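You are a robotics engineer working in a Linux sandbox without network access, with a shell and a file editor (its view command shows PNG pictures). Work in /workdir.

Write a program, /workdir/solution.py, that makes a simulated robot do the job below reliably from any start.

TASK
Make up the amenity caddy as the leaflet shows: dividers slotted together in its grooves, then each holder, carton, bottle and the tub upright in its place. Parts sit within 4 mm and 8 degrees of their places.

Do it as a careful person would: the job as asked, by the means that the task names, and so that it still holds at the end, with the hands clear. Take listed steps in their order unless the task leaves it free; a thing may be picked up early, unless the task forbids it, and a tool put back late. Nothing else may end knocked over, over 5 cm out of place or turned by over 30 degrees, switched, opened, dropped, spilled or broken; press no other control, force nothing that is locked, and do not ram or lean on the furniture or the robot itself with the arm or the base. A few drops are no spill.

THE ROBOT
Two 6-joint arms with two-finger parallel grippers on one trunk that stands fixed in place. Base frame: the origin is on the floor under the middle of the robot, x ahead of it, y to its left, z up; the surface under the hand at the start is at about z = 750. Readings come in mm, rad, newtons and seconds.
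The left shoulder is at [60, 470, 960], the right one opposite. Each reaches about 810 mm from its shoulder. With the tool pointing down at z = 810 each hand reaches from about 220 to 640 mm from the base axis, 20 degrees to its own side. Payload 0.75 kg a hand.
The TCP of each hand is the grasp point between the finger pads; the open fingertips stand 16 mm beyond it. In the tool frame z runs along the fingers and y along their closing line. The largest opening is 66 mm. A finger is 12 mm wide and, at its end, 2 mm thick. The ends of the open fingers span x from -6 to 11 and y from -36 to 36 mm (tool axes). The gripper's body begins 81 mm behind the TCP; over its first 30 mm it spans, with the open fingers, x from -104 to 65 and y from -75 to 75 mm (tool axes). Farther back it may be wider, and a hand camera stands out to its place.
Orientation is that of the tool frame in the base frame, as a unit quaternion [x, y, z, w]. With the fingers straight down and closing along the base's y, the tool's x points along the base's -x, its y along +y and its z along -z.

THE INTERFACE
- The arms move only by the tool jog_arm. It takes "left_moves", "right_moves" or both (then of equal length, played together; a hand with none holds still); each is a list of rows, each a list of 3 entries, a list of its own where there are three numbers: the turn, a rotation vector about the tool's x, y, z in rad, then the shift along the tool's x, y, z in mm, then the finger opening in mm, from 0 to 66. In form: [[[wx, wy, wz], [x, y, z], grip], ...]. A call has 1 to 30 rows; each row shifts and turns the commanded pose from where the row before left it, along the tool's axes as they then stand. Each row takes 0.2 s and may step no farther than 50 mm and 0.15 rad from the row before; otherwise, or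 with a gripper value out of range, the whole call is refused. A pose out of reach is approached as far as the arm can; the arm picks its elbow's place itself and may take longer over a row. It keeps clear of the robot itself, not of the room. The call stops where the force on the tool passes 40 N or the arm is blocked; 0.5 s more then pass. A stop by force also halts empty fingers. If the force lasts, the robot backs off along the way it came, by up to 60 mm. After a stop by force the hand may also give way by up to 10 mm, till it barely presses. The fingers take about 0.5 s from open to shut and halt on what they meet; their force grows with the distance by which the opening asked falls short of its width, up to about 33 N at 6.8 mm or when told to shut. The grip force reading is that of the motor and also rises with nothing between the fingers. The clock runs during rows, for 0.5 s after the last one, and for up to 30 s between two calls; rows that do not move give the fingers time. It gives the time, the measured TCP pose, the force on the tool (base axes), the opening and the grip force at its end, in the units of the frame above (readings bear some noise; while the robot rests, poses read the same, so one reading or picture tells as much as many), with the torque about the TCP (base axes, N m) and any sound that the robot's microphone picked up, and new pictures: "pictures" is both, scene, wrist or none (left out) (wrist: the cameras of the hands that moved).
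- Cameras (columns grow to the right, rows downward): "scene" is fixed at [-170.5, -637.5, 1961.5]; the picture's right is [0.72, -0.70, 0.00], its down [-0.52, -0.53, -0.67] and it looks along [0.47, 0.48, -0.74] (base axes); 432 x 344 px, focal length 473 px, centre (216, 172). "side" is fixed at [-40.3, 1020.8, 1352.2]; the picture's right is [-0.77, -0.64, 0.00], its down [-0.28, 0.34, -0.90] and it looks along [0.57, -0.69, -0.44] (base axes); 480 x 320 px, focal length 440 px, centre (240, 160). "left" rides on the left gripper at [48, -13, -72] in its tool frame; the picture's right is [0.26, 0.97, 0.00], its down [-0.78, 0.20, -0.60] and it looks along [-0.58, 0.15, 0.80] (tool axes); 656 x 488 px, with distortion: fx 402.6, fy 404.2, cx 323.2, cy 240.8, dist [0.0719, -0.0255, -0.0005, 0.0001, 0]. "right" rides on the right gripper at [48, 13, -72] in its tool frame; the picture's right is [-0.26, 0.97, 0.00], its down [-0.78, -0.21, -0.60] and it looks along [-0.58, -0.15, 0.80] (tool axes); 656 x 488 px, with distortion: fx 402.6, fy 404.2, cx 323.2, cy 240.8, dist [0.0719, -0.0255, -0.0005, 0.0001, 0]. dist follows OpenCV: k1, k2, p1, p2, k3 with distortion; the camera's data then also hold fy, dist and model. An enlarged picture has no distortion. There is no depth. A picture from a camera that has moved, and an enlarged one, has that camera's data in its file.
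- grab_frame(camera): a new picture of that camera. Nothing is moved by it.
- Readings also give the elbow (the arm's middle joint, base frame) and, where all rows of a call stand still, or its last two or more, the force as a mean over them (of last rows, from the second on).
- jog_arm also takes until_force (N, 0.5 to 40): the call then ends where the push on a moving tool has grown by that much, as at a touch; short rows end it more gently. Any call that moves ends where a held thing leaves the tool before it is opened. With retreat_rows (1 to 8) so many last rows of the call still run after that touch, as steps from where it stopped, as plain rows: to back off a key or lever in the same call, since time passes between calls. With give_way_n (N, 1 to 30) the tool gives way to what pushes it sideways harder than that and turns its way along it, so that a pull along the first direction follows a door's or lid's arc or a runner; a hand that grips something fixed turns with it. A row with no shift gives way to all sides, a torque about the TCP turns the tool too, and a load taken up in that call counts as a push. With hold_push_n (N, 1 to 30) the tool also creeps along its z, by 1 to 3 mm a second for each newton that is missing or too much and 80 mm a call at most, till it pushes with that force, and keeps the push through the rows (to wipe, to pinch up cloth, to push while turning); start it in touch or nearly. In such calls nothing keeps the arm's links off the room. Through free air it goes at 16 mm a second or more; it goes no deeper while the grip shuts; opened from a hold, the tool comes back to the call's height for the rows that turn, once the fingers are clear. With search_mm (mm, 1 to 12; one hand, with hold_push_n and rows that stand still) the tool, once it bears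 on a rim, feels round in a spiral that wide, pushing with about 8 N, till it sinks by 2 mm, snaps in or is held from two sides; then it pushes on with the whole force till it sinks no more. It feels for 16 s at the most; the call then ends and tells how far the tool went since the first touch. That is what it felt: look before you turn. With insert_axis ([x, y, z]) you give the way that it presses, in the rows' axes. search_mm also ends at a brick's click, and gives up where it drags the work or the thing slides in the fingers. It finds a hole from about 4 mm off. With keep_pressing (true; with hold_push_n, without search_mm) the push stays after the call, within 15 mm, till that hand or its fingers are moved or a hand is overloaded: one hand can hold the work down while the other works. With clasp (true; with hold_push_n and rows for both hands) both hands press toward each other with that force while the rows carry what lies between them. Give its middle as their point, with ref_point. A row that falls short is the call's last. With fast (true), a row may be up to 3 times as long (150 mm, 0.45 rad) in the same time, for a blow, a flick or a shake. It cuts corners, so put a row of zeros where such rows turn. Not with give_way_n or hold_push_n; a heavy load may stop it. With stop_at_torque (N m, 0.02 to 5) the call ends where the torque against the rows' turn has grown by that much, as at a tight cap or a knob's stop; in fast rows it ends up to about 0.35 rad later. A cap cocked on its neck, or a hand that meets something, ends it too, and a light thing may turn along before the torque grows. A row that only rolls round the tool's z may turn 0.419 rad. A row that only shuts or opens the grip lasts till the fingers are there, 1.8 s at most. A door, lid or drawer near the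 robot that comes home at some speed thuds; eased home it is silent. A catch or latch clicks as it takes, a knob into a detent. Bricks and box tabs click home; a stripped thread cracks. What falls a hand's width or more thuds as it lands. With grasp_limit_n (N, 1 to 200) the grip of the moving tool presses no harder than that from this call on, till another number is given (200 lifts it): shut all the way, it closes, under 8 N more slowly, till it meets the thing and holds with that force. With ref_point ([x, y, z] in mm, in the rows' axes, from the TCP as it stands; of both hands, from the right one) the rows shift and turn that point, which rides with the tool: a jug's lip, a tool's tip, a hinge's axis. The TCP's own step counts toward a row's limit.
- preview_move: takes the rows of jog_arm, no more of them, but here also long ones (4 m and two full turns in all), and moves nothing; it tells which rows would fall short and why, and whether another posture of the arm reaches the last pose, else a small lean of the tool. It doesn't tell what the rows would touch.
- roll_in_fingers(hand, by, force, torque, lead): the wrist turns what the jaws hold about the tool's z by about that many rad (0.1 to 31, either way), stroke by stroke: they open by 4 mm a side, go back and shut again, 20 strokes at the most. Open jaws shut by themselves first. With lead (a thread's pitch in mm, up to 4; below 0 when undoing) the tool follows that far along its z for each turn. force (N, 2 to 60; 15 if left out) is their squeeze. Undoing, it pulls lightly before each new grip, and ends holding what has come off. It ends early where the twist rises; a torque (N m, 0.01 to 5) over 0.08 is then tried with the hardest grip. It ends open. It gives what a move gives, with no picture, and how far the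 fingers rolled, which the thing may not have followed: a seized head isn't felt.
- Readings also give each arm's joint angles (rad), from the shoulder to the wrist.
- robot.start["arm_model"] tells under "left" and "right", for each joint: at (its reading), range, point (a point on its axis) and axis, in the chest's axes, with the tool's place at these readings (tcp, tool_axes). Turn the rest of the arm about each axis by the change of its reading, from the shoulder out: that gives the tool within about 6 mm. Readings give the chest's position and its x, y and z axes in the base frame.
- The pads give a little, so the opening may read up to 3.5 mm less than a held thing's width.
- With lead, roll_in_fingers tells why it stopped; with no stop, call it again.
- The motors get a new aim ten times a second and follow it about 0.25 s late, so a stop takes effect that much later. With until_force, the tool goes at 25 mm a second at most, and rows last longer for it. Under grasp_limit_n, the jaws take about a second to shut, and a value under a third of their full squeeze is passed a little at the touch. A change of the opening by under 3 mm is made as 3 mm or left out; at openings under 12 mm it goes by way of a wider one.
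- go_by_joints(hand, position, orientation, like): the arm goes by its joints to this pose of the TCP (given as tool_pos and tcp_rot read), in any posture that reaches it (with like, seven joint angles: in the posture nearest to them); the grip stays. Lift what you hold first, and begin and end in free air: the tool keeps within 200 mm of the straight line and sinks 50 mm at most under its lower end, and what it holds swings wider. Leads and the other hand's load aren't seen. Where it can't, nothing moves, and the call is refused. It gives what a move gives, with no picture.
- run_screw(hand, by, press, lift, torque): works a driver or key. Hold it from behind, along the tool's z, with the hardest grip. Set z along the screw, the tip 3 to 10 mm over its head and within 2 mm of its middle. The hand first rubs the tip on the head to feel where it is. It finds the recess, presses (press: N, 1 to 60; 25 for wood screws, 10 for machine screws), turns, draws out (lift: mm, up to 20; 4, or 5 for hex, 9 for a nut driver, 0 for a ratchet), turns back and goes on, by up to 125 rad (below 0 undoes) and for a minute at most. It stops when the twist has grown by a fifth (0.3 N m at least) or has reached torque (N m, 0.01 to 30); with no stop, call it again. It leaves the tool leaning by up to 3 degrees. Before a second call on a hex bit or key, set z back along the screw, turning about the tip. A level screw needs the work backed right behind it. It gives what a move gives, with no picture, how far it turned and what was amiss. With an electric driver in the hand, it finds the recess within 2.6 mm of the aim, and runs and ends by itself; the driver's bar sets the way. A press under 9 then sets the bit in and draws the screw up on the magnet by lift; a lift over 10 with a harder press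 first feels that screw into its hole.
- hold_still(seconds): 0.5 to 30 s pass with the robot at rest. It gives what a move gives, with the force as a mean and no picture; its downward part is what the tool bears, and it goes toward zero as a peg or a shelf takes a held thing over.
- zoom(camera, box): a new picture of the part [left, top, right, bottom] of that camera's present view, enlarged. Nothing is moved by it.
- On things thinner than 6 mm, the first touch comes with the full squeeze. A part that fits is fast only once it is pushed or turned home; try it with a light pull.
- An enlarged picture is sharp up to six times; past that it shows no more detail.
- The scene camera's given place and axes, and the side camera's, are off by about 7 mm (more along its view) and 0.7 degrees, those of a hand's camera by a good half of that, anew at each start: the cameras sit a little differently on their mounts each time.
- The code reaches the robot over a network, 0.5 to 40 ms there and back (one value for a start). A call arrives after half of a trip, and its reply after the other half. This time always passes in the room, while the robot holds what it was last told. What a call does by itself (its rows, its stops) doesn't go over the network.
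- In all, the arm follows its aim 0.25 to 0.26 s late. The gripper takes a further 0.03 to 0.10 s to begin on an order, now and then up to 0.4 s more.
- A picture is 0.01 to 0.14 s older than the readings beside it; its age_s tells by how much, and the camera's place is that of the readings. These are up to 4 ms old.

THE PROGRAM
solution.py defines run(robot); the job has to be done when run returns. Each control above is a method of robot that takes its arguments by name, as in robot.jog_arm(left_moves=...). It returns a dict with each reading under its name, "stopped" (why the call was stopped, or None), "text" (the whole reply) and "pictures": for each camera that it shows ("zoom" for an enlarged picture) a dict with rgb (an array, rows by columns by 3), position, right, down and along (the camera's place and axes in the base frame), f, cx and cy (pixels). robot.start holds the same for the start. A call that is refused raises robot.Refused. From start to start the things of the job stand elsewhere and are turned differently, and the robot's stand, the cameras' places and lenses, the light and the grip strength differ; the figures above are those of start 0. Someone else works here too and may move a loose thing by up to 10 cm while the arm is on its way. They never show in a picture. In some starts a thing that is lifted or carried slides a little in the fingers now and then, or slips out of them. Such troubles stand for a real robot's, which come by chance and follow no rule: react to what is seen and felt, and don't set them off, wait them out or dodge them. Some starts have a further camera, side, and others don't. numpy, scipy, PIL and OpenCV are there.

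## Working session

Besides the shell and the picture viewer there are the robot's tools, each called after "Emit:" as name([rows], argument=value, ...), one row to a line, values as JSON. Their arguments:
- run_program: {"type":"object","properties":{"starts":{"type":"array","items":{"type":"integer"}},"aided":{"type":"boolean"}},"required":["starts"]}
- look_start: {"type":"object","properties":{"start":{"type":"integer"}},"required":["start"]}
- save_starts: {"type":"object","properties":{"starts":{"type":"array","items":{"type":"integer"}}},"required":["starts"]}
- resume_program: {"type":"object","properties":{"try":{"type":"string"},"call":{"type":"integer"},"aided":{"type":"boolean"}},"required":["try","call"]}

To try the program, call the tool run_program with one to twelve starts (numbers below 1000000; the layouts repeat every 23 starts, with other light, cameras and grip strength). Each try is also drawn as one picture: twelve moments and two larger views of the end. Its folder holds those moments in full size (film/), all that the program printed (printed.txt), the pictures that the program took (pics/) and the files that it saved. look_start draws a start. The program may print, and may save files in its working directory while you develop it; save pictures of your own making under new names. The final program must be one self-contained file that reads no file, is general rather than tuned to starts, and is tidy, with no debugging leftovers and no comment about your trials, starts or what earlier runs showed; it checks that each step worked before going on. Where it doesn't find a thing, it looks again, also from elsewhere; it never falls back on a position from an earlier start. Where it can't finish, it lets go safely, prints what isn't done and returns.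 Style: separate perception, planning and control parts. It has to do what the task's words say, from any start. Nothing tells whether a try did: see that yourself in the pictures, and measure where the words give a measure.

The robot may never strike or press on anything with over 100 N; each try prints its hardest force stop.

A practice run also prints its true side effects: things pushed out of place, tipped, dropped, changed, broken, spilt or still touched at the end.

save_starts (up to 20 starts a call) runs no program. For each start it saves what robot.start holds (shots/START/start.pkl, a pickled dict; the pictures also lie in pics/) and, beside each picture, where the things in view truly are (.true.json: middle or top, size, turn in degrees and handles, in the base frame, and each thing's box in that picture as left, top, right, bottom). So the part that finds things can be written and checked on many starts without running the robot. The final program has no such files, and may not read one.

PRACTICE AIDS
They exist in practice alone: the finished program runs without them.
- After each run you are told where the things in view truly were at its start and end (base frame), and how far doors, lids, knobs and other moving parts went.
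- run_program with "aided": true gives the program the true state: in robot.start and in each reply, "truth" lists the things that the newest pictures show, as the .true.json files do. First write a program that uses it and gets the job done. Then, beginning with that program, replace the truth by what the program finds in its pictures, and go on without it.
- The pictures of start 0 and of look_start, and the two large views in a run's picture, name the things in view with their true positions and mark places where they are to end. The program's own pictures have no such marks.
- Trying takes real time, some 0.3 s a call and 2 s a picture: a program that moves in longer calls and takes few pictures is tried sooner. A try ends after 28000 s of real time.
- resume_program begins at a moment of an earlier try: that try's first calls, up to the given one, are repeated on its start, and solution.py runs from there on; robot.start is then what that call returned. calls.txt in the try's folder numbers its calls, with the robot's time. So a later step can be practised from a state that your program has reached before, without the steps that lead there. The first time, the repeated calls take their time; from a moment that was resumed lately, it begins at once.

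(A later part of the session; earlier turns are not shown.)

```bash
cd /workdir && cat src/c_vision.py
```

```text
# ======================================================================================
# Perception, part 1: what one picture tells
# ======================================================================================

# A colour is (log R/G, log B/G, log lightness) in a picture balanced on the table.
# paint: the mean colour and its spread, first on faces that look up, then on the sides
PAINTS = {
    'table': [(0.135, -0.30, -0.10), (0.025, 0.04, 0.28), (0.135, -0.30, -0.10), (0.025, 0.04, 0.28)],
    'wood': [(0.155, -0.38, 0.18), (0.025, 0.04, 0.16), (0.20, -0.46, -0.67), (0.035, 0.055, 0.32)],
    'bore': [(0.24, -0.54, -1.00), (0.04, 0.08, 0.25), (0.24, -0.54, -1.00), (0.04, 0.08, 0.25)],
    'grey': [(-0.04, -0.02, 0.06), (0.025, 0.03, 0.17), (-0.02, -0.09, -0.63), (0.07, 0.10, 0.26)],
    'floor': [(-0.03, -0.02, -0.15), (0.025, 0.04, 0.40), (-0.02, -0.09, -0.63), (0.07, 0.10, 0.26)],
    'groove': [(-0.08, -0.02, -1.10), (0.07, 0.07, 0.45), (-0.08, -0.02, -1.40), (0.07, 0.07, 0.45)],
    'label': [(0.22, -0.80, -0.50), (0.05, 0.14, 0.25), (0.22, -0.80, -0.50), (0.05, 0.14, 0.25)],
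    'brown': [(0.17, -0.13, -0.85), (0.04, 0.055, 0.27), (0.22, -0.24, -1.20), (0.045, 0.07, 0.30)],
    'black': [(0.02, -0.05, -1.40), (0.10, 0.12, 0.35), (0.05, -0.10, -1.70), (0.10, 0.15, 0.35)],
    'white': [(0.02, -0.07, 0.43), (0.025, 0.03, 0.13), (0.03, -0.06, -0.14), (0.045, 0.05, 0.29)],
    'yellow': [(0.15, -0.85, 0.24), (0.025, 0.08, 0.14), (0.19, -1.05, -0.42), (0.035, 0.11, 0.33)],
    'orange': [(0.57, -0.80, -0.12), (0.04, 0.09, 0.15), (0.60, -1.05, -0.80), (0.06, 0.22, 0.33)],
    'pink': [(0.42, 0.11, 0.20), (0.03, 0.04, 0.14), (0.47, 0.13, -0.48), (0.06, 0.06, 0.32)],
    'purple': [(0.27, 0.47, 0.03), (0.03, 0.05, 0.15), (0.31, 0.39, -0.90), (0.08, 0.13, 0.35)],
    'blue': [(-0.37, 0.40, -0.12), (0.045, 0.045, 0.14), (-0.35, 0.37, -0.63), (0.09, 0.08, 0.26)],
    'teal': [(-0.63, -0.01, -0.37), (0.09, 0.035, 0.16), (-0.86, 0.02, -1.10), (0.19, 0.055, 0.31)],
    'gloss': [(-0.55, -0.03, -0.65), (0.20, 0.05, 0.30), (-0.75, 0.00, -1.00), (0.22, 0.06, 0.31)],
    'sheen': [(-0.25, -0.14, -0.80), (0.15, 0.08, 0.33), (-0.25, -0.14, -0.80), (0.15, 0.08, 0.33)],
    'green': [(-0.68, -0.43, -0.44), (0.05, 0.045, 0.14), (-0.80, -0.46, -1.05), (0.11, 0.08, 0.29)],
}
# Each paint has two rows in these tables: its top and its side.
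TONE_OF = {paint: 2 * index for index, paint in enumerate(PAINTS)}
TONE_MEANS, TONE_SPREADS = np.array(list(PAINTS.values()), np.float32).reshape(-1, 2, 3).transpose(1, 0, 2)

EDGE_ERROR, SWELL, INDEPENDENT_EDGES = 0.5, 0.3, 25
SHADOW, HAND_SHADOW = 0.35, 0.95

Edges = namedtuple('Edges', 'pixels normals means spreads shadows weights slopes swells')
Sighting = namedtuple('Sighting', 'twist information quality count')


def colour_of(rgb):
    rgb = np.maximum(rgb, 0) + np.float32(4)
    logs = np.log(rgb)
    return np.stack([logs[..., 0] - logs[..., 1], logs[..., 2] - logs[..., 1], np.log(rgb.sum(-1) / 390)], -1)


def likeness(colours, mean, spreads, shadow=0.0):
    """Near 1 for colours within the spreads of the mean, or darker by a shadow, falling toward 0 farther off."""
    offsets = colours - mean
    offsets[..., 2] -= np.clip(offsets[..., 2], -shadow, 0)
    return 1 / (1 + (((offsets / spreads) ** 2).sum(-1) / 14) ** 2)


def white_balance(rgb):
    """Gains that give the table, which fills much of the picture, its standard colour."""
    pixels = cv2.GaussianBlur(rgb, (0, 0), 2)[::4, ::4].reshape(-1, 3).astype(float)
    a, b, light = colour_of(pixels).T
    wooden = (a > 0) & (a < 0.3) & (b < -0.17) & (b > -0.48) & (light > -1)
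    table = np.median(pixels[wooden], axis=0) if wooden.mean() > 0.03 else np.array([150.0, 131.0, 95.0])
    return (np.array([150.0, 131.0, 95.0]) / table).astype(np.float32)


class View:
    """A picture and its camera. pose starts as the robot reads it and is then corrected."""

    def __init__(self, picture, gains):
        self.rgb = cv2.GaussianBlur(picture['rgb'].astype(np.float32), (0, 0), 0.7) * gains
        self.size = np.array(self.rgb.shape[1::-1])
        axes = np.column_stack([picture['right'], picture['down'], picture['along']])
        self.pose = frame(Rotation.from_matrix(axes).as_matrix(), picture['position'])
        self.focal = np.array([picture['f'], picture.get('fy', picture['f'])], float)
        self.centre = np.array([picture['cx'], picture['cy']]) - 0.5
        self.dist = np.array(picture.get('dist', np.zeros(5)), float)

    @property
    def eye(self):
        return self.pose[:3, 3]

    def distorted(self, flat):
        k1, k2, p1, p2, k3 = self.dist
        x, y = flat[..., 0], flat[..., 1]
        r = np.minimum(x * x + y * y, 1.5)
        gain = 1 + r * (k1 + r * (k2 + r * k3))
        return np.stack([x * gain + 2 * p1 * x * y + p2 * (r + 2 * x * x),
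                         y * gain + p1 * (r + 2 * y * y) + 2 * p2 * x * y], -1)

    def project(self, points):
        local = (points - self.eye) @ self.pose[:3, :3]
        flat = local[..., :2] / np.maximum(local[..., 2:], 1e-3)
        return self.distorted(np.clip(flat, -20, 20)) * self.focal + self.centre

    def rays(self, pixels):
        seen = flat = (pixels - self.centre) / self.focal
        for _ in range(4):
            flat = flat + seen - self.distorted(flat)
        return unit(np.c_[flat, np.ones(len(flat))] @ self.pose[:3, :3].T)

    def shows(self, pixels, margin=3):
        return ((pixels >= margin) & (pixels < self.size - 1 - margin)).all(-1)

    def colours(self, pixels):
        """Colours at a table (rows by columns by 2) of pixel places."""
        pixels = pixels.astype(np.float32)
        return cv2.remap(self.rgb, pixels[..., 0], pixels[..., 1], cv2.INTER_CUBIC, borderMode=cv2.BORDER_REPLICATE)


def cast(eye, rays, bodies):
    """For each ray: how far it gets, the index of the body that it meets (or -1) and the tone there."""
    depth, met = np.full(len(rays), np.inf), np.full(len(rays), -1)
    tones = np.full(len(rays), TONE_OF['table'])
    for index, body in enumerate(bodies):
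        rotation = body.pose[:3, :3]
        origin, local = (eye - body.pose[:3, 3]) @ rotation, rays @ rotation
        toward = body.shape.centre - origin
        nearest = np.maximum(local @ toward, 0)
        near = np.flatnonzero(toward @ toward - nearest ** 2 < (body.shape.radius + body.grown) ** 2)
        for solid in body.shape.solids if len(near) else ():
            reach, face = solid.hit(origin, local[near], body.grown)
            first = (reach < depth[near]) & (reach > 0)
            depth[near[first]], met[near[first]] = reach[first], index
            normals = solid.normals[face[first]]
            grazing = (solid.paint == 'gloss') & ((normals * local[near[first]]).sum(1) > -0.28)
            tones[near[first]] = (np.where(grazing, TONE_OF['sheen'], TONE_OF[solid.paint or body.paint])
                                  + (normals @ rotation[2] < 0.7))
    return depth, met, tones


def edge_points(shape, eye, step):
    """Points and tangents along a shape's edges as seen from eye, all in the shape's frame."""
    lines = list(shape.lines)
    for radius, bottom, top in shape.flanks:
        off = np.arccos(min(radius / max(np.hypot(*eye[:2]), 1e-6), 1))
        for angle in np.arctan2(eye[1], eye[0]) + np.array([-off, off]) if off else ():
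            side = radius * np.array([np.cos(angle), np.sin(angle), 0])
            lines.append((side + Z * bottom, side + Z * top))
    points, tangents = [], []
    for start, end in lines:
        length = np.linalg.norm(end - start)
        count = max(int(length / step), 1)
        points.append(start + np.outer((np.arange(count) + 0.5) / count, end - start))
        tangents.append(np.tile((end - start) / length, (count, 1)))
    for radius, z, x in shape.rings:
        ring = circle(radius, z, x, max(int(2 * np.pi * radius / step), 16))
        points.append(ring)
        tangents.append(np.cross(Z, ring - (x, 0, z)) / radius)
    return np.concatenate(points), np.concatenate(tangents)


def trace(view, body, others, pivot):
    """The edges that a body should show, with the colours to expect on its own side and beyond.

    slopes tell by how many pixels each moves along its normal under a twist about the pivot.
    """
    eye = carry(inverse(body.pose), view.eye)
    pixel = max(np.linalg.norm(eye - body.shape.centre), 80) / view.focal[0]
    points, tangents = edge_points(body.shape, eye, min(7 * pixel, 5))
    points, tangents = carry(body.pose, points), tangents @ body.pose[:3, :3].T
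    pixels = view.project(points)
    length = np.linalg.norm(view.project(points + 0.01 * tangents) - pixels, axis=1) / 0.01 * pixel
    spaced = np.diff(np.floor(np.cumsum(np.minimum(1.4 * length, 1))), prepend=0) > 0
    inside = view.shows(pixels, 6) & spaced & (length > 0.2)
    points, tangents, pixels = points[inside], tangents[inside], pixels[inside]
    gradient = np.stack([view.project(points + 0.01 * axis) - pixels for axis in np.eye(3)], -1) / 0.01
    along = np.einsum('nij,nj->ni', gradient, tangents)
    normals = unit(along[:, ::-1] * (1, -1))
    bodies = [body] + others
    rays = np.concatenate([unit(points - view.eye)] + [view.rays(pixels + s * 2 * normals) for s in (-1, 1)])
    depth, met, tones = (a.reshape(3, -1) for a in cast(view.eye, rays, bodies))
    distance = np.linalg.norm(points - view.eye, axis=1)
    veiled = np.array([b.grown > 0 for b in bodies] + [False])[met[1:]] & (depth[1:] < distance + 25)
    keep = (depth[0] > distance - 0.3) & (met[1:] == 0).any(0) & ~veiled.any(0)
    means, spreads = TONE_MEANS[tones[1:]], TONE_SPREADS[tones[1:]]
    means[..., 2] -= 0.22 * ((depth[1:] > distance + 10) & (met[1:] >= 0) & (tones[1:] % 2 == 0))
    flip = (met[2] == 0) & ((met[1] != 0) | (means[1, :, 2] > means[0, :, 2]))
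    normals[flip] *= -1
    means[:, flip], spreads[:, flip] = means[::-1, flip], spreads[::-1, flip]
    difference = means[0] - means[1]
    weights = np.clip(np.linalg.norm(difference / np.hypot(*spreads), axis=1) / 2, 0.2, 1)
    spreads = np.sqrt(spreads ** 2 + (0.15 * difference) ** 2 + (0.01 * np.exp(-means[..., 2:])) ** 2)
    pull = np.einsum('ni,nij->nj', normals, gradient)
    slopes = np.c_[np.cross(points - pivot, pull), pull]
    swells = np.hypot(SWELL, body.shape.give * np.linalg.norm(pull, axis=1))
    shadows = np.interp(distance, (150, 260), (HAND_SHADOW, SHADOW))
    columns = pixels, normals, means.transpose(1, 0, 2), spreads.transpose(1, 0, 2), shadows, weights, slopes, swells
    return Edges(*(column[keep] for column in columns))


def edge_weight(edges):
    """What one edge point counts for. Neighbours share their errors, so a long outline tells no more than a few."""
    return min(1, INDEPENDENT_EDGES / (edges.weights.sum() + 1e-6)) / EDGE_ERROR ** 2


def edge_evidence(view, edges, reach):
    """Across each edge, pixel by pixel within reach: how much it looks like that edge (0 to 1), and where exactly."""
    offsets = np.arange(-reach - 3, reach + 4)
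    places = edges.pixels[:, None] + offsets[:, None] * edges.normals[:, None]
    along = (edges.normals[:, ::-1] * (1, -1))[:, None]
    rgb = np.mean([view.colours(places + s * along) for s in (-2, 0, 2)], axis=0)
    size = np.linalg.norm(gaussian_filter1d(rgb, 0.8, axis=1, order=1), axis=2)
    before, here, after = size[:, 2:-4], size[:, 3:-3], size[:, 4:-2]
    rows, columns = np.nonzero((here >= before) & (here > after) & view.shows(places[:, 3:-3]))
    inner = colour_of((rgb[rows, columns] + rgb[rows, columns + 1]) / 2)
    outer = colour_of((rgb[rows, columns + 5] + rgb[rows, columns + 6]) / 2)
    means, spreads, shadows = edges.means[rows], edges.spreads[rows], edges.shadows[rows]
    expected = means[:, 0] - means[:, 1]
    way = expected / (spreads ** 2).sum(1)
    share = ((inner - outer) * way).sum(1) / ((expected * way).sum(1) + 1e-6)
    agreement = np.where(edges.weights[rows] > 0.25, np.clip(share / 0.45, 0.05, 1), 0.5)
    contrast = here[rows, columns] / (np.linalg.norm(rgb[rows, columns + 3], axis=1) + 40)
    strength = np.zeros(here.shape)
    strength[rows, columns] = (agreement * contrast ** 2 / (contrast ** 2 + 0.02 ** 2)
                               * (0.05 + 0.95 * likeness(inner, means[:, 0], spreads[:, 0], shadows))
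                               * (0.40 + 0.60 * likeness(outer, means[:, 1], spreads[:, 1], shadows)))
    bend = np.minimum(before - 2 * here + after, -1e-6)
    return strength, offsets[3:-3] + np.clip(0.5 * (before - after) / bend, -0.5, 0.5)


def best_guesses(edges, strength, places, covariance, slack, wanted, count=200):
    """Distinct twists that explain many edges, from guesses built by matching one edge after another."""
    rng = np.random.default_rng(0)
    slopes, reach = edges.slopes, strength.shape[1] // 2
    twists, doubts = np.zeros((count, 6)), np.tile(covariance, (count, 1, 1))
    guesses, promise = np.arange(count), strength.max(1) ** 2 + 1e-6
    for _ in range(9):
        offered = rng.choice(len(slopes), (count, 8), p=promise / promise.sum())
        variances = ((slopes[offered] @ doubts) * slopes[offered]).sum(2)
        picked = offered[guesses, variances.argmax(1)]
        slope, variance = slopes[picked], variances.max(1) + slack ** 2
        misses = places[picked] - (slope * twists).sum(1)[:, None]
        odds = strength[picked] ** 2 * np.exp(-0.5 * misses ** 2 / variance[:, None])
        choice = (np.log(odds + 1e-30) + rng.gumbel(size=odds.shape)).argmax(1)
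        lean = np.einsum('gij,gj->gi', doubts, slope) * (odds[guesses, choice] > 0.002)[:, None]
        twists += lean * (misses[guesses, choice] / variance)[:, None]
        doubts -= lean[:, :, None] * lean[:, None, :] / variance[:, None, None]
    twists[0] = 0
    tolerant = gaussian_filter1d(maximum_filter1d(strength, 2 * int(slack) + 1, axis=1), slack / 2, axis=1)
    moves = twists @ slopes.T
    scores = tolerant[np.arange(len(slopes)), np.clip(np.rint(moves).astype(int) + reach, 0, 2 * reach)].sum(1)
    scores -= 0.5 * (np.linalg.solve(covariance, twists.T).T * twists).sum(1)
    chosen = []
    while len(chosen) < wanted and np.isfinite(scores.max()):
        chosen.append(twists[scores.argmax()])
        scores[np.abs(moves - moves[scores.argmax()]).max(1) < 2.5 * slack] = -np.inf
    return chosen


def polish(edges, strength, places, twist, mean, covariance, slack):
    """Robust least squares on the nearest good edges. Gives the twist, its information and each edge's match.

    A seventh unknown takes up how blur or a dent makes the whole outline swell or shrink.
    """
    slopes, rows = np.c_[edges.slopes, edges.swells], np.arange(len(strength))
    prior, state = block_diag(np.linalg.inv(covariance), 1), np.r_[twist, 0]
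    for width in np.geomspace(2 * slack, 1.2, 7):
        misses = places - (slopes @ state)[:, None]
        matches = strength * np.exp(-0.5 * (misses / width) ** 2)
        best = matches.argmax(1)
        match = matches[rows, best]
        weights = match / (1 + (misses[rows, best] / (0.6 * width)) ** 2) * edge_weight(edges)
        information = (slopes.T * weights) @ slopes
        state = np.linalg.solve(information + prior, slopes.T @ (weights * places[rows, best]) + prior[:, :6] @ mean)
    shared = np.outer(information[6, :6], information[6, :6]) / (information[6, 6] + prior[6, 6])
    return state[:6], information[:6, :6] - shared, match


def fits(view, body, others, covariance, start, doubt, wanted):
    """One round of fitting about a start: for each of some twists, its sighting and the doubt that is left."""
    body = body._replace(pose=nudged(body.pose, start))
    edges = trace(view, body, others, body.pose[:3, 3])
    if edges.weights.sum() < 8:
        return []
    sigma = np.sqrt(((edges.slopes @ doubt) * edges.slopes).sum(1).max())
    slack = float(np.clip(sigma / 6, 1, 3.5))
    strength, places = edge_evidence(view, edges, int(np.clip(3 * sigma + 3, 6, 90)))
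    results = []
    for step in best_guesses(edges, strength, places, doubt, slack, wanted) if sigma > 1.5 else [np.zeros(6)]:
        step, information, match = polish(edges, strength, places, step, -start, covariance, slack)
        quality = edges.weights @ np.minimum(match / 0.5, 1) / edges.weights.sum()
        moved = np.abs(edges.slopes @ step).max()
        left = np.linalg.inv(np.linalg.inv(covariance) + information / INDEPENDENT_EDGES / (1 + moved / 4) ** 2)
        twist = np.r_[turn_of(spin(step[:3]) @ spin(start[:3])), step[3:] + start[3:]]
        results.append((Sighting(twist, information, quality, edges.weights.sum()), left if moved > 1.5 else None))
    return results


def locate(view, body, others, covariance):
    """The twist, within the covariance, that fits a body's edges to the picture. None if little of it can show."""
    covariance = covariance + spread(1e-4, 0.02)
    best, best_score = None, -np.inf
    for sighting, doubt in fits(view, body, others, covariance, np.zeros(6), covariance, 3):
        expected = 0.75 * sighting.count
        for _ in range(4):
            again = [] if doubt is None else fits(view, body, others, covariance, sighting.twist, doubt, 1)
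            if again:
                sighting, doubt = again[0]
        sighting = sighting._replace(quality=sighting.quality * min(sighting.count / expected, 1))
        score = sighting.quality - 0.3 * sighting.twist @ np.linalg.solve(covariance, sighting.twist) / sighting.count
        if score > best_score:
            best, best_score = sighting, score
        if best_score > 0.85:
            break
    return best


def preference(view, first, second, others):
    """By about how many pixels the picture suits the first body better, where the two would look different."""
    corners = view.project(np.concatenate([carry(body.pose, body.shape.corners) for body in (first, second)]))
    low, high = np.clip([corners.min(0), corners.max(0)], 2, view.size - 3)
    step = max(np.sqrt(np.prod(high - low) / 15000), 1)
    pixels = np.dstack(np.meshgrid(*(np.arange(a, b + 1, step) for a, b in zip(low, high)))).reshape(-1, 2)
    (_, met, tones), (_, rival_met, rival_tones) = (cast(view.eye, view.rays(pixels), [body] + others)
                                                    for body in (first, second))
    veiled = np.array([False] + [body.grown > 0 for body in others] + [False])
    telling = (tones != rival_tones) & ~veiled[met] & ~veiled[rival_met]
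    if not telling.any():
        return 0.0
    colours = colour_of(view.colours(pixels[None, telling])[0])
    suits = [likeness(colours, TONE_MEANS[t[telling]], TONE_SPREADS[t[telling]], SHADOW) for t in (tones, rival_tones)]
    return float((suits[0] - suits[1]).sum() * step ** 2)


def fills_its_outline(view, body, others):
    """Whether the picture suits a body better than it suits what would show without it."""
    return preference(view, body, body._replace(shape=SPECK), others) > 0


def likely_places(view, shape, paint, floor, veils, count=6):
    """Upright poses at which a thing's top face matches the picture, mapped onto the plane of that face."""
    cell, half = 2.0, int(np.hypot(*shape.size[:2]) / 4) + 6
    xs, ys = np.meshgrid(np.arange(150, 760, cell), np.arange(-700, 760, cell))
    points = np.dstack([xs, ys, np.full(xs.shape, floor + shape.size[2])])
    pixels = view.project(points)
    tone = TONE_OF[paint]
    match = likeness(colour_of(view.colours(pixels)), TONE_MEANS[tone], TONE_SPREADS[tone] * (1, 1, 1.3)) - 0.5
    seen = view.shows(pixels) & ((points - view.eye) @ view.pose[:3, 2] > 0)
    if not seen.any():
        return []
    coarse = np.dstack(np.meshgrid(*(np.arange(4.0, size, 8) for size in view.size)))
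    veiled = cast(view.eye, view.rays(coarse.reshape(-1, 2)), veils)[1].reshape(coarse.shape[:2]) >= 0
    spots = np.minimum(pixels[seen].astype(int) // 8, np.array(veiled.shape[::-1]) - 1)
    seen[seen] = ~veiled[spots[:, 1], spots[:, 0]]
    window = tuple(slice(where.min(), where.max() + 1) for where in np.nonzero(seen))
    match, points = np.where(seen, match, 0).astype(np.float32)[window], points[window]
    us, vs = np.meshgrid(*[np.arange(-half, half + 1) * cell] * 2)
    grid = np.dstack([us, vs, np.full(us.shape, shape.corners[:, 2].max() - 0.05)])
    best, best_yaw = np.full(match.shape, -1.0), np.zeros(match.shape)
    step = 2.5 * DEG if shape is CADDY else min(10 * DEG, max(shape.size[1], 8) / shape.size[0] / 2)
    for yaw in np.arange(0, np.pi, step) if shape.period else [0.0]:
        local = grid @ spin(Z * yaw)
        outside = shape.hull.distance(local)
        top = outside < 0.3
        for bore in (solid for solid in shape.solids if solid.paint == 'bore'):
            top &= bore.distance(local) > 0
        around = ~top & (outside < 8)
        if shape is CADDY:
            top &= outside > -CADDY_WALL
        kernel = (top / top.sum() - around / around.sum()).astype(np.float32)
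        score = cv2.filter2D(match, -1, kernel, borderType=cv2.BORDER_CONSTANT)
        best_yaw[score > best], best = yaw, np.maximum(score, best)
    poses = []
    while len(poses) < count and best.max() > 0.15:
        spot = np.unravel_index(best.argmax(), best.shape)
        poses.append(upright((*points[spot][:2], floor), best_yaw[spot]))
        best[np.linalg.norm(points - points[spot], axis=2) < max(12, shape.size[0] / 4)] = -1
    return poses
```

```bash
cd /workdir && cat src/d_belief.py
```

```text
# ======================================================================================
# Perception, part 2: what all pictures tell together
# ======================================================================================

ARM_BIAS, ARM_SWAY, CAMERA_MOUNT = spread(2.5 * DEG, 6), spread(0.7 * DEG, 2.5), spread(0.35 * DEG, 4)
SWAY_LENGTH = 300.0
STANDING = spread(np.array([0.2, 0.2, 4]) * DEG, (7, 7, 0.3))
TOPPLED = spread(np.array([20, 7, 5]) * DEG, 7)
NUDGED = spread(np.array([0.3, 0.3, 1.5]) * DEG, (2, 2, 0.5))
SWIVELLED, SLID = spread(np.array([0.7, 3.5, 0.7]) * DEG, (1.5, 0.3, 1.5)), spread(0, (2.5, 0.2, 2.5))
END_FOR_END, HALF_TURNS = upright((0, 0, 0), np.pi), np.pi * np.array([0 * Z, Z, X, Y])
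SURE_FIT, GOOD_FIT, POOR_FIT, ENOUGH_EDGES = 0.78, 0.55, 0.4, 14


class Belief:
    """A Kalman filter over the things' poses, the cameras' mounts and the errors of the arms' readings.

    Each pose is kept in the frame of its parent: the base (None), a hand or another thing. An
    arm's error is a fixed bias plus a sway that changes as the arm moves.
    """

    def __init__(self, readings, cameras):
        keys = [(hand, kind) for hand in HANDS for kind in ('bias', 'sway', 'camera')] + list(THINGS)
        self.slots = {key: slice(6 * index, 6 * index + 6) for index, key in enumerate(keys)}
        self.covariance = np.zeros((6 * len(keys), 6 * len(keys)))
        self.poses, self.parents, self.errors, self.facing = {}, {}, {}, {}
        self.readings, self.swayed_at = dict(readings), dict(readings)
        self.openings = dict.fromkeys(HANDS, WIDEST)
        for hand in HANDS:
            self.put((hand, 'camera'), inverse(readings[hand]) @ cameras[hand], CAMERA_MOUNT, hand)
            for kind, doubt in (('bias', ARM_BIAS), ('sway', ARM_SWAY)):
                self.errors[hand, kind] = np.zeros(6)
                self.loosen((hand, kind), doubt)

    def put(self, key, pose, doubt, parent=None):
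        self.poses[key], self.parents[key] = pose, parent
        self.covariance[self.slots[key]] = self.covariance[:, self.slots[key]] = 0
        self.loosen(key, doubt)

    def forget(self, name):
        self.poses.pop(name, None)
        self.facing.pop(name, None)

    def loosen(self, key, doubt):
        self.covariance[self.slots[key], self.slots[key]] += doubt

    def sway(self, hand):
        """Let an arm's error change by as much as the way since its last picture allows."""
        moved = twist_between(self.swayed_at[hand], self.readings[hand])
        kept = np.exp(-(moved[3:] @ moved[3:] + 400 ** 2 * moved[:3] @ moved[:3]) / SWAY_LENGTH ** 2)
        slot = self.slots[hand, 'sway']
        self.errors[hand, 'sway'] *= kept
        self.covariance[slot] *= kept
        self.covariance[:, slot] *= kept
        self.loosen((hand, 'sway'), ARM_SWAY * (1 - kept ** 2) + spread(0.05 * DEG, 0.15))
        self.swayed_at[hand] = self.readings[hand]

    def error(self, hand):
        return self.errors[hand, 'bias'] + self.errors[hand, 'sway']

    def as_read(self, hand, tool):
        """The reading at which the tool truly has this pose."""
        return nudged(tool, -self.error(hand))

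    def pose(self, key):
        """Where a hand's tool, a camera or a thing is in the base frame."""
        if key in HANDS:
            return nudged(self.readings[key], self.error(key))
        return self.poses[key] if self.parents[key] is None else self.pose(self.parents[key]) @ self.poses[key]

    def slopes(self, key):
        """How that pose's twist follows from the filter's state."""
        slopes = np.zeros((6, len(self.covariance)))
        if key in HANDS:
            slopes[:, self.slots[key, 'bias']] = slopes[:, self.slots[key, 'sway']] = np.eye(6)
        elif self.parents[key] is None:
            slopes[:, self.slots[key]] = np.eye(6)
        else:
            parent = self.pose(self.parents[key])
            slopes = lever(self.pose(key)[:3, 3] - parent[:3, 3]) @ self.slopes(self.parents[key])
            slopes[:, self.slots[key]] = np.kron(np.eye(2), parent[:3, :3])
        return slopes

    def slopes_from(self, key, observer):
        return self.slopes(key) - lever(self.pose(key)[:3, 3] - self.pose(observer)[:3, 3]) @ self.slopes(observer)

    def doubt_from(self, key, observer):
        slopes = self.slopes_from(key, observer)
        return slopes @ self.covariance @ slopes.T

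    def knows(self, key):
        return key is None or key in HANDS or key in self.poses and self.knows(self.parents[key])

    def known(self):
        return [name for name in THINGS if self.knows(name)]

    def loose(self):
        """The known things that stand by themselves."""
        return [name for name in self.known() if self.parents[name] is None]

    def stands(self, name):
        return self.pose(name)[2, 2] > 0.95

    def load(self, hand):
        return next((name for name in self.known() if self.parents[name] == hand), None)

    def play(self, name):
        """How a thing may move when it is touched, in its parent's axes. A held one swivels between the pads."""
        if self.parents[name] not in HANDS:
            return NUDGED
        to_foot = lever(self.poses[name][:3, 3] - PAD)
        return to_foot @ SWIVELLED @ to_foot.T

    def body(self, key):
        if key in HANDS:
            return Body(fingertips_shape(self.openings[key]), 'black', self.pose(key), 0)
        return Body(*THINGS[key], self.pose(key), 0)

    def bodies(self, but=()):
        return [self.body(name) for name in self.known() if name not in but]

    def veil(self, hand, tool=None):
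        """A gripper as something that hides things."""
        pose = self.pose(hand) if tool is None else tool
        return Body(gripper_shape(round(self.openings[hand])), 'black', pose, 2)

    def surroundings(self, name):
        """What may hide a thing or lie behind it. Until the trays are found, a part is taken to stand on one."""
        if name in HANDS:
            return []
        bodies = self.bodies(but=[name]) + [self.veil(hand) for hand in HANDS] + [PLATFORM]
        if name in PARTS and not self.knows(TRAY_OF[name]):
            bodies.append(Body(TRAY_GROUND, 'brown', upright((*self.pose(name)[:2, 3], TABLE)), 0))
        return bodies

    def shown(self, view, name):
        """Whether a thing's middle lies well inside a picture and near enough to be measured."""
        middle = carry(self.pose(name), THINGS[name][0].centre)
        return view.shows(view.project(middle), 25) and 0 < (middle - view.eye) @ view.pose[:3, 2] < 600

    def sight(self, view, hand, key, slack, turned=False):
        """Fit a thing to a picture, allowing it that slack (in its parent's axes) beyond the filter's doubt."""
        view.pose, body = self.pose((hand, 'camera')), self.body(key)
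        body = body._replace(pose=body.pose @ END_FOR_END) if turned else body
        slack = in_axes(self.pose(self.parents[key]), slack) if self.parents.get(key) else slack
        return locate(view, body, self.surroundings(key), self.doubt_from(key, (hand, 'camera')) + slack)

    def absorb(self, hand, key, sighting, slack):
        """Correct everything by a sighting. One that the filter can't explain means that the thing has moved."""
        information, slopes = sighting.information, self.slopes_from(key, (hand, 'camera'))
        for moved in (False, True):
            weight = np.linalg.solve(np.eye(6) + information @ slopes @ self.covariance @ slopes.T, information)
            if moved or key in HANDS or sighting.twist @ weight @ sighting.twist < 30:
                break
            self.loosen(key, 2 * slack)
        gain = self.covariance @ slopes.T @ weight
        change = gain @ sighting.twist
        self.covariance -= gain @ slopes @ self.covariance
        self.covariance = (self.covariance + self.covariance.T) / 2
        for other, slot in self.slots.items():
            if other in self.errors:
                self.errors[other] += change[slot]
            elif other in self.poses:
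                self.poses[other] = nudged(self.poses[other], change[slot])

    def observe(self, view, hand, key, least=GOOD_FIT, widening=1):
        """Look for a known thing near its place: True if it is there, False if not, None if the view can't tell."""
        slack = np.zeros((6, 6)) if key in HANDS else self.play(key) * widening ** 2
        sighting = self.sight(view, hand, key, slack)
        if sighting is None or sighting.count < ENOUGH_EDGES * (1 + (widening > 1)):
            return None
        if sighting.quality < least:
            return False if sighting.quality < POOR_FIT else None
        if key not in HANDS:
            self.loosen(key, self.play(key) / 400)
        self.absorb(hand, key, sighting, slack)
        return True

    def review(self, view, hand, wanted):
        """Observe all that a picture shows. Sure fits go first, so that a doubtful one can't mislead the rest."""
        view.pose = self.pose((hand, 'camera'))
        names = [name for name in dict.fromkeys([*wanted, *THINGS])
                 if self.knows(name) and (name in wanted or self.shown(view, name))]
        seen = {name: self.observe(view, hand, name, SURE_FIT) for name in names}
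        seen = {name: seen[name] or self.observe(view, hand, name) for name in names}
        return {name: seen[name] or name in wanted and self.observe(view, hand, name, 0.7, 4) or seen[name]
                for name in names}

    def reconsider(self, view, hand, name):
        """Some things fit nearly as well slid along themselves, end for end or, once toppled, upside down."""
        along = np.r_[0, 0, 0, self.poses[name][:3, 0]] * THINGS[name][0].size[0] / 10
        slack = np.outer(along, along) + spread(0.2 * DEG, 0.3)
        for turned in (False, True) if name in DIVIDERS else ():
            fit, body = self.sight(view, hand, name, slack, turned), self.body(name)
            if fit and fit.quality > GOOD_FIT and np.linalg.norm(fit.twist[3:]) > 6:
                slid = body._replace(pose=nudged(body.pose @ (END_FOR_END if turned else np.eye(4)), fit.twist))
                if preference(view, slid, body, self.surroundings(name)) > 20:
                    self.loosen(name, slack)
                    self.absorb(hand, name, fit, slack)
                    self.facing.pop(name, None)
        view.pose, body = self.pose((hand, 'camera')), self.body(name)
        turns = [body.shape.turned(turn) for turn in HALF_TURNS[:2 if self.stands(name) else 4]]
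        evidence = self.facing.get(name, np.zeros(4))
        for index, turn in enumerate(turns[1:], 1):
            evidence[index] += preference(view, body._replace(pose=body.pose @ turn), body, self.surroundings(name))
        best = evidence[:len(turns)].argmax()
        self.poses[name], self.facing[name] = self.poses[name] @ turns[best], evidence[np.arange(4) ^ best]

    def retilt(self, looks, name):
        """One picture shows a toppled plate alike at two tilts. Take the one that suits all these looks.

        A look is a view and the thing's surroundings in it.
        """
        body, doubt = self.body(name), spread(2 * DEG, 4)

        def support(pose):
            sightings = [locate(view, body._replace(pose=pose), others, doubt) for view, others in looks]
            return sum(sighting.quality for sighting in sightings if sighting)

        tilts = [body.pose @ body.shape.turned(X * angle) for angle in np.arange(-72, 73, 8) * DEG]
        self.put(name, max(tilts, key=support), 4 * doubt)

    def covers(self, names, place):
        """Whether a place on the table lies within the outline of one of these things."""
        return any((np.abs(carry(inverse(body.pose), place)) < body.shape.extent)[:2].all()
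                   for body in map(self.body, filter(self.knows, names)))

    def candidates(self, view, name, shape):
        """Poses at which a picture's colours suggest that a thing may stand, if it looks like that shape."""
        veils = [self.veil(hand) for hand in HANDS] + [PLATFORM] + (self.bodies(but=TRAYS) if name in TRAYS else [])
        others = self.bodies(but=TRAYS if name in PARTS else PARTS)
        stock = [self.pose(part)[:3, 3] for part in self.known() if TRAY_OF.get(part) == name]
        two_ended = shape.period > np.pi or shape is not THINGS[name][0]
        yaws = (0, np.pi / 2) if name in TRAYS else (0, np.pi) if two_ended else (0,)
        for place in likely_places(view, shape, THINGS[name][1], TABLE + TRAY_FLOOR * (name in PARTS), veils):
            if overlaps(shape, place, others) or stock and np.linalg.norm(np.mean(stock, axis=0) - place[:3, 3]) > 110:
                continue
            if name in PARTS and all(map(self.knows, TRAYS)):
                place[2, 3] = TABLE + TRAY_FLOOR * self.covers(TRAYS, place[:3, 3])
            yield from (place @ upright((0, 0, 0), yaw) for yaw in yaws)

    def best_fit(self, view, hand, name, guesses):
        """Of some guesses (a pose and its doubt) the one that fits a picture best: the fit, its sighting, the guess."""
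        best = 0, None, None
        for guess in guesses:
            self.put(name, *guess)
            sighting = self.sight(view, hand, name, NUDGED) if self.shown(view, name) else None
            if sighting and sighting.count >= ENOUGH_EDGES * (2 if name in PARTS else 5) and sighting.quality > best[0]:
                fitted = self.body(name)._replace(pose=nudged(guess[0], sighting.twist))
                if fills_its_outline(view, fitted, self.surroundings(name)):
                    best = sighting.quality, sighting, guess
            if best[0] > 0.93:
                break
        self.forget(name)
        return best

    def search(self, view, hand, name, may_have_fallen=False):
        """Look for a thing all over a picture. True if it is found."""
        view.pose, shape = self.pose((hand, 'camera')), THINGS[name][0]
        places, doubt = list(self.candidates(view, name, shape)), STANDING * (1 if name in PARTS else 4)
        quality, sighting, guess = self.best_fit(view, hand, name, [(place, doubt) for place in places])
        if may_have_fallen and quality < 0.88:
            guesses = [(place, in_axes(place, TOPPLED)) for place in places]
            for box, lying in ways_to_lie(shape) if name in RIGHTABLE else ():
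                guesses += [(place @ lying, in_axes(place, TOPPLED)) for place in self.candidates(view, name, box)]
            fallen = self.best_fit(view, hand, name, guesses)
            if fallen[0] > max(quality + 0.05, 0.7):
                quality, sighting, guess = fallen
        if quality < (0.62 if name in PARTS else 0.7):
            return False
        self.put(name, guess[0], guess[1] + spread((0, 0, 30 * DEG * (shape.period > 0)), (200, 200, 0)))
        self.absorb(hand, name, sighting, NUDGED)
        if shape.period > np.pi or not self.stands(name):
            self.reconsider(view, hand, name)
        return True


def overlaps(shape, pose, bodies):
    """Whether a thing at this pose would share its room with one of the bodies."""
    probes = carry(pose, shape.centre + np.outer([-0.3, 0, 0.3], X * shape.size[0]))
    return any(body.shape.distance(carry(inverse(body.pose), probes)).min() < 4 for body in bodies)
```

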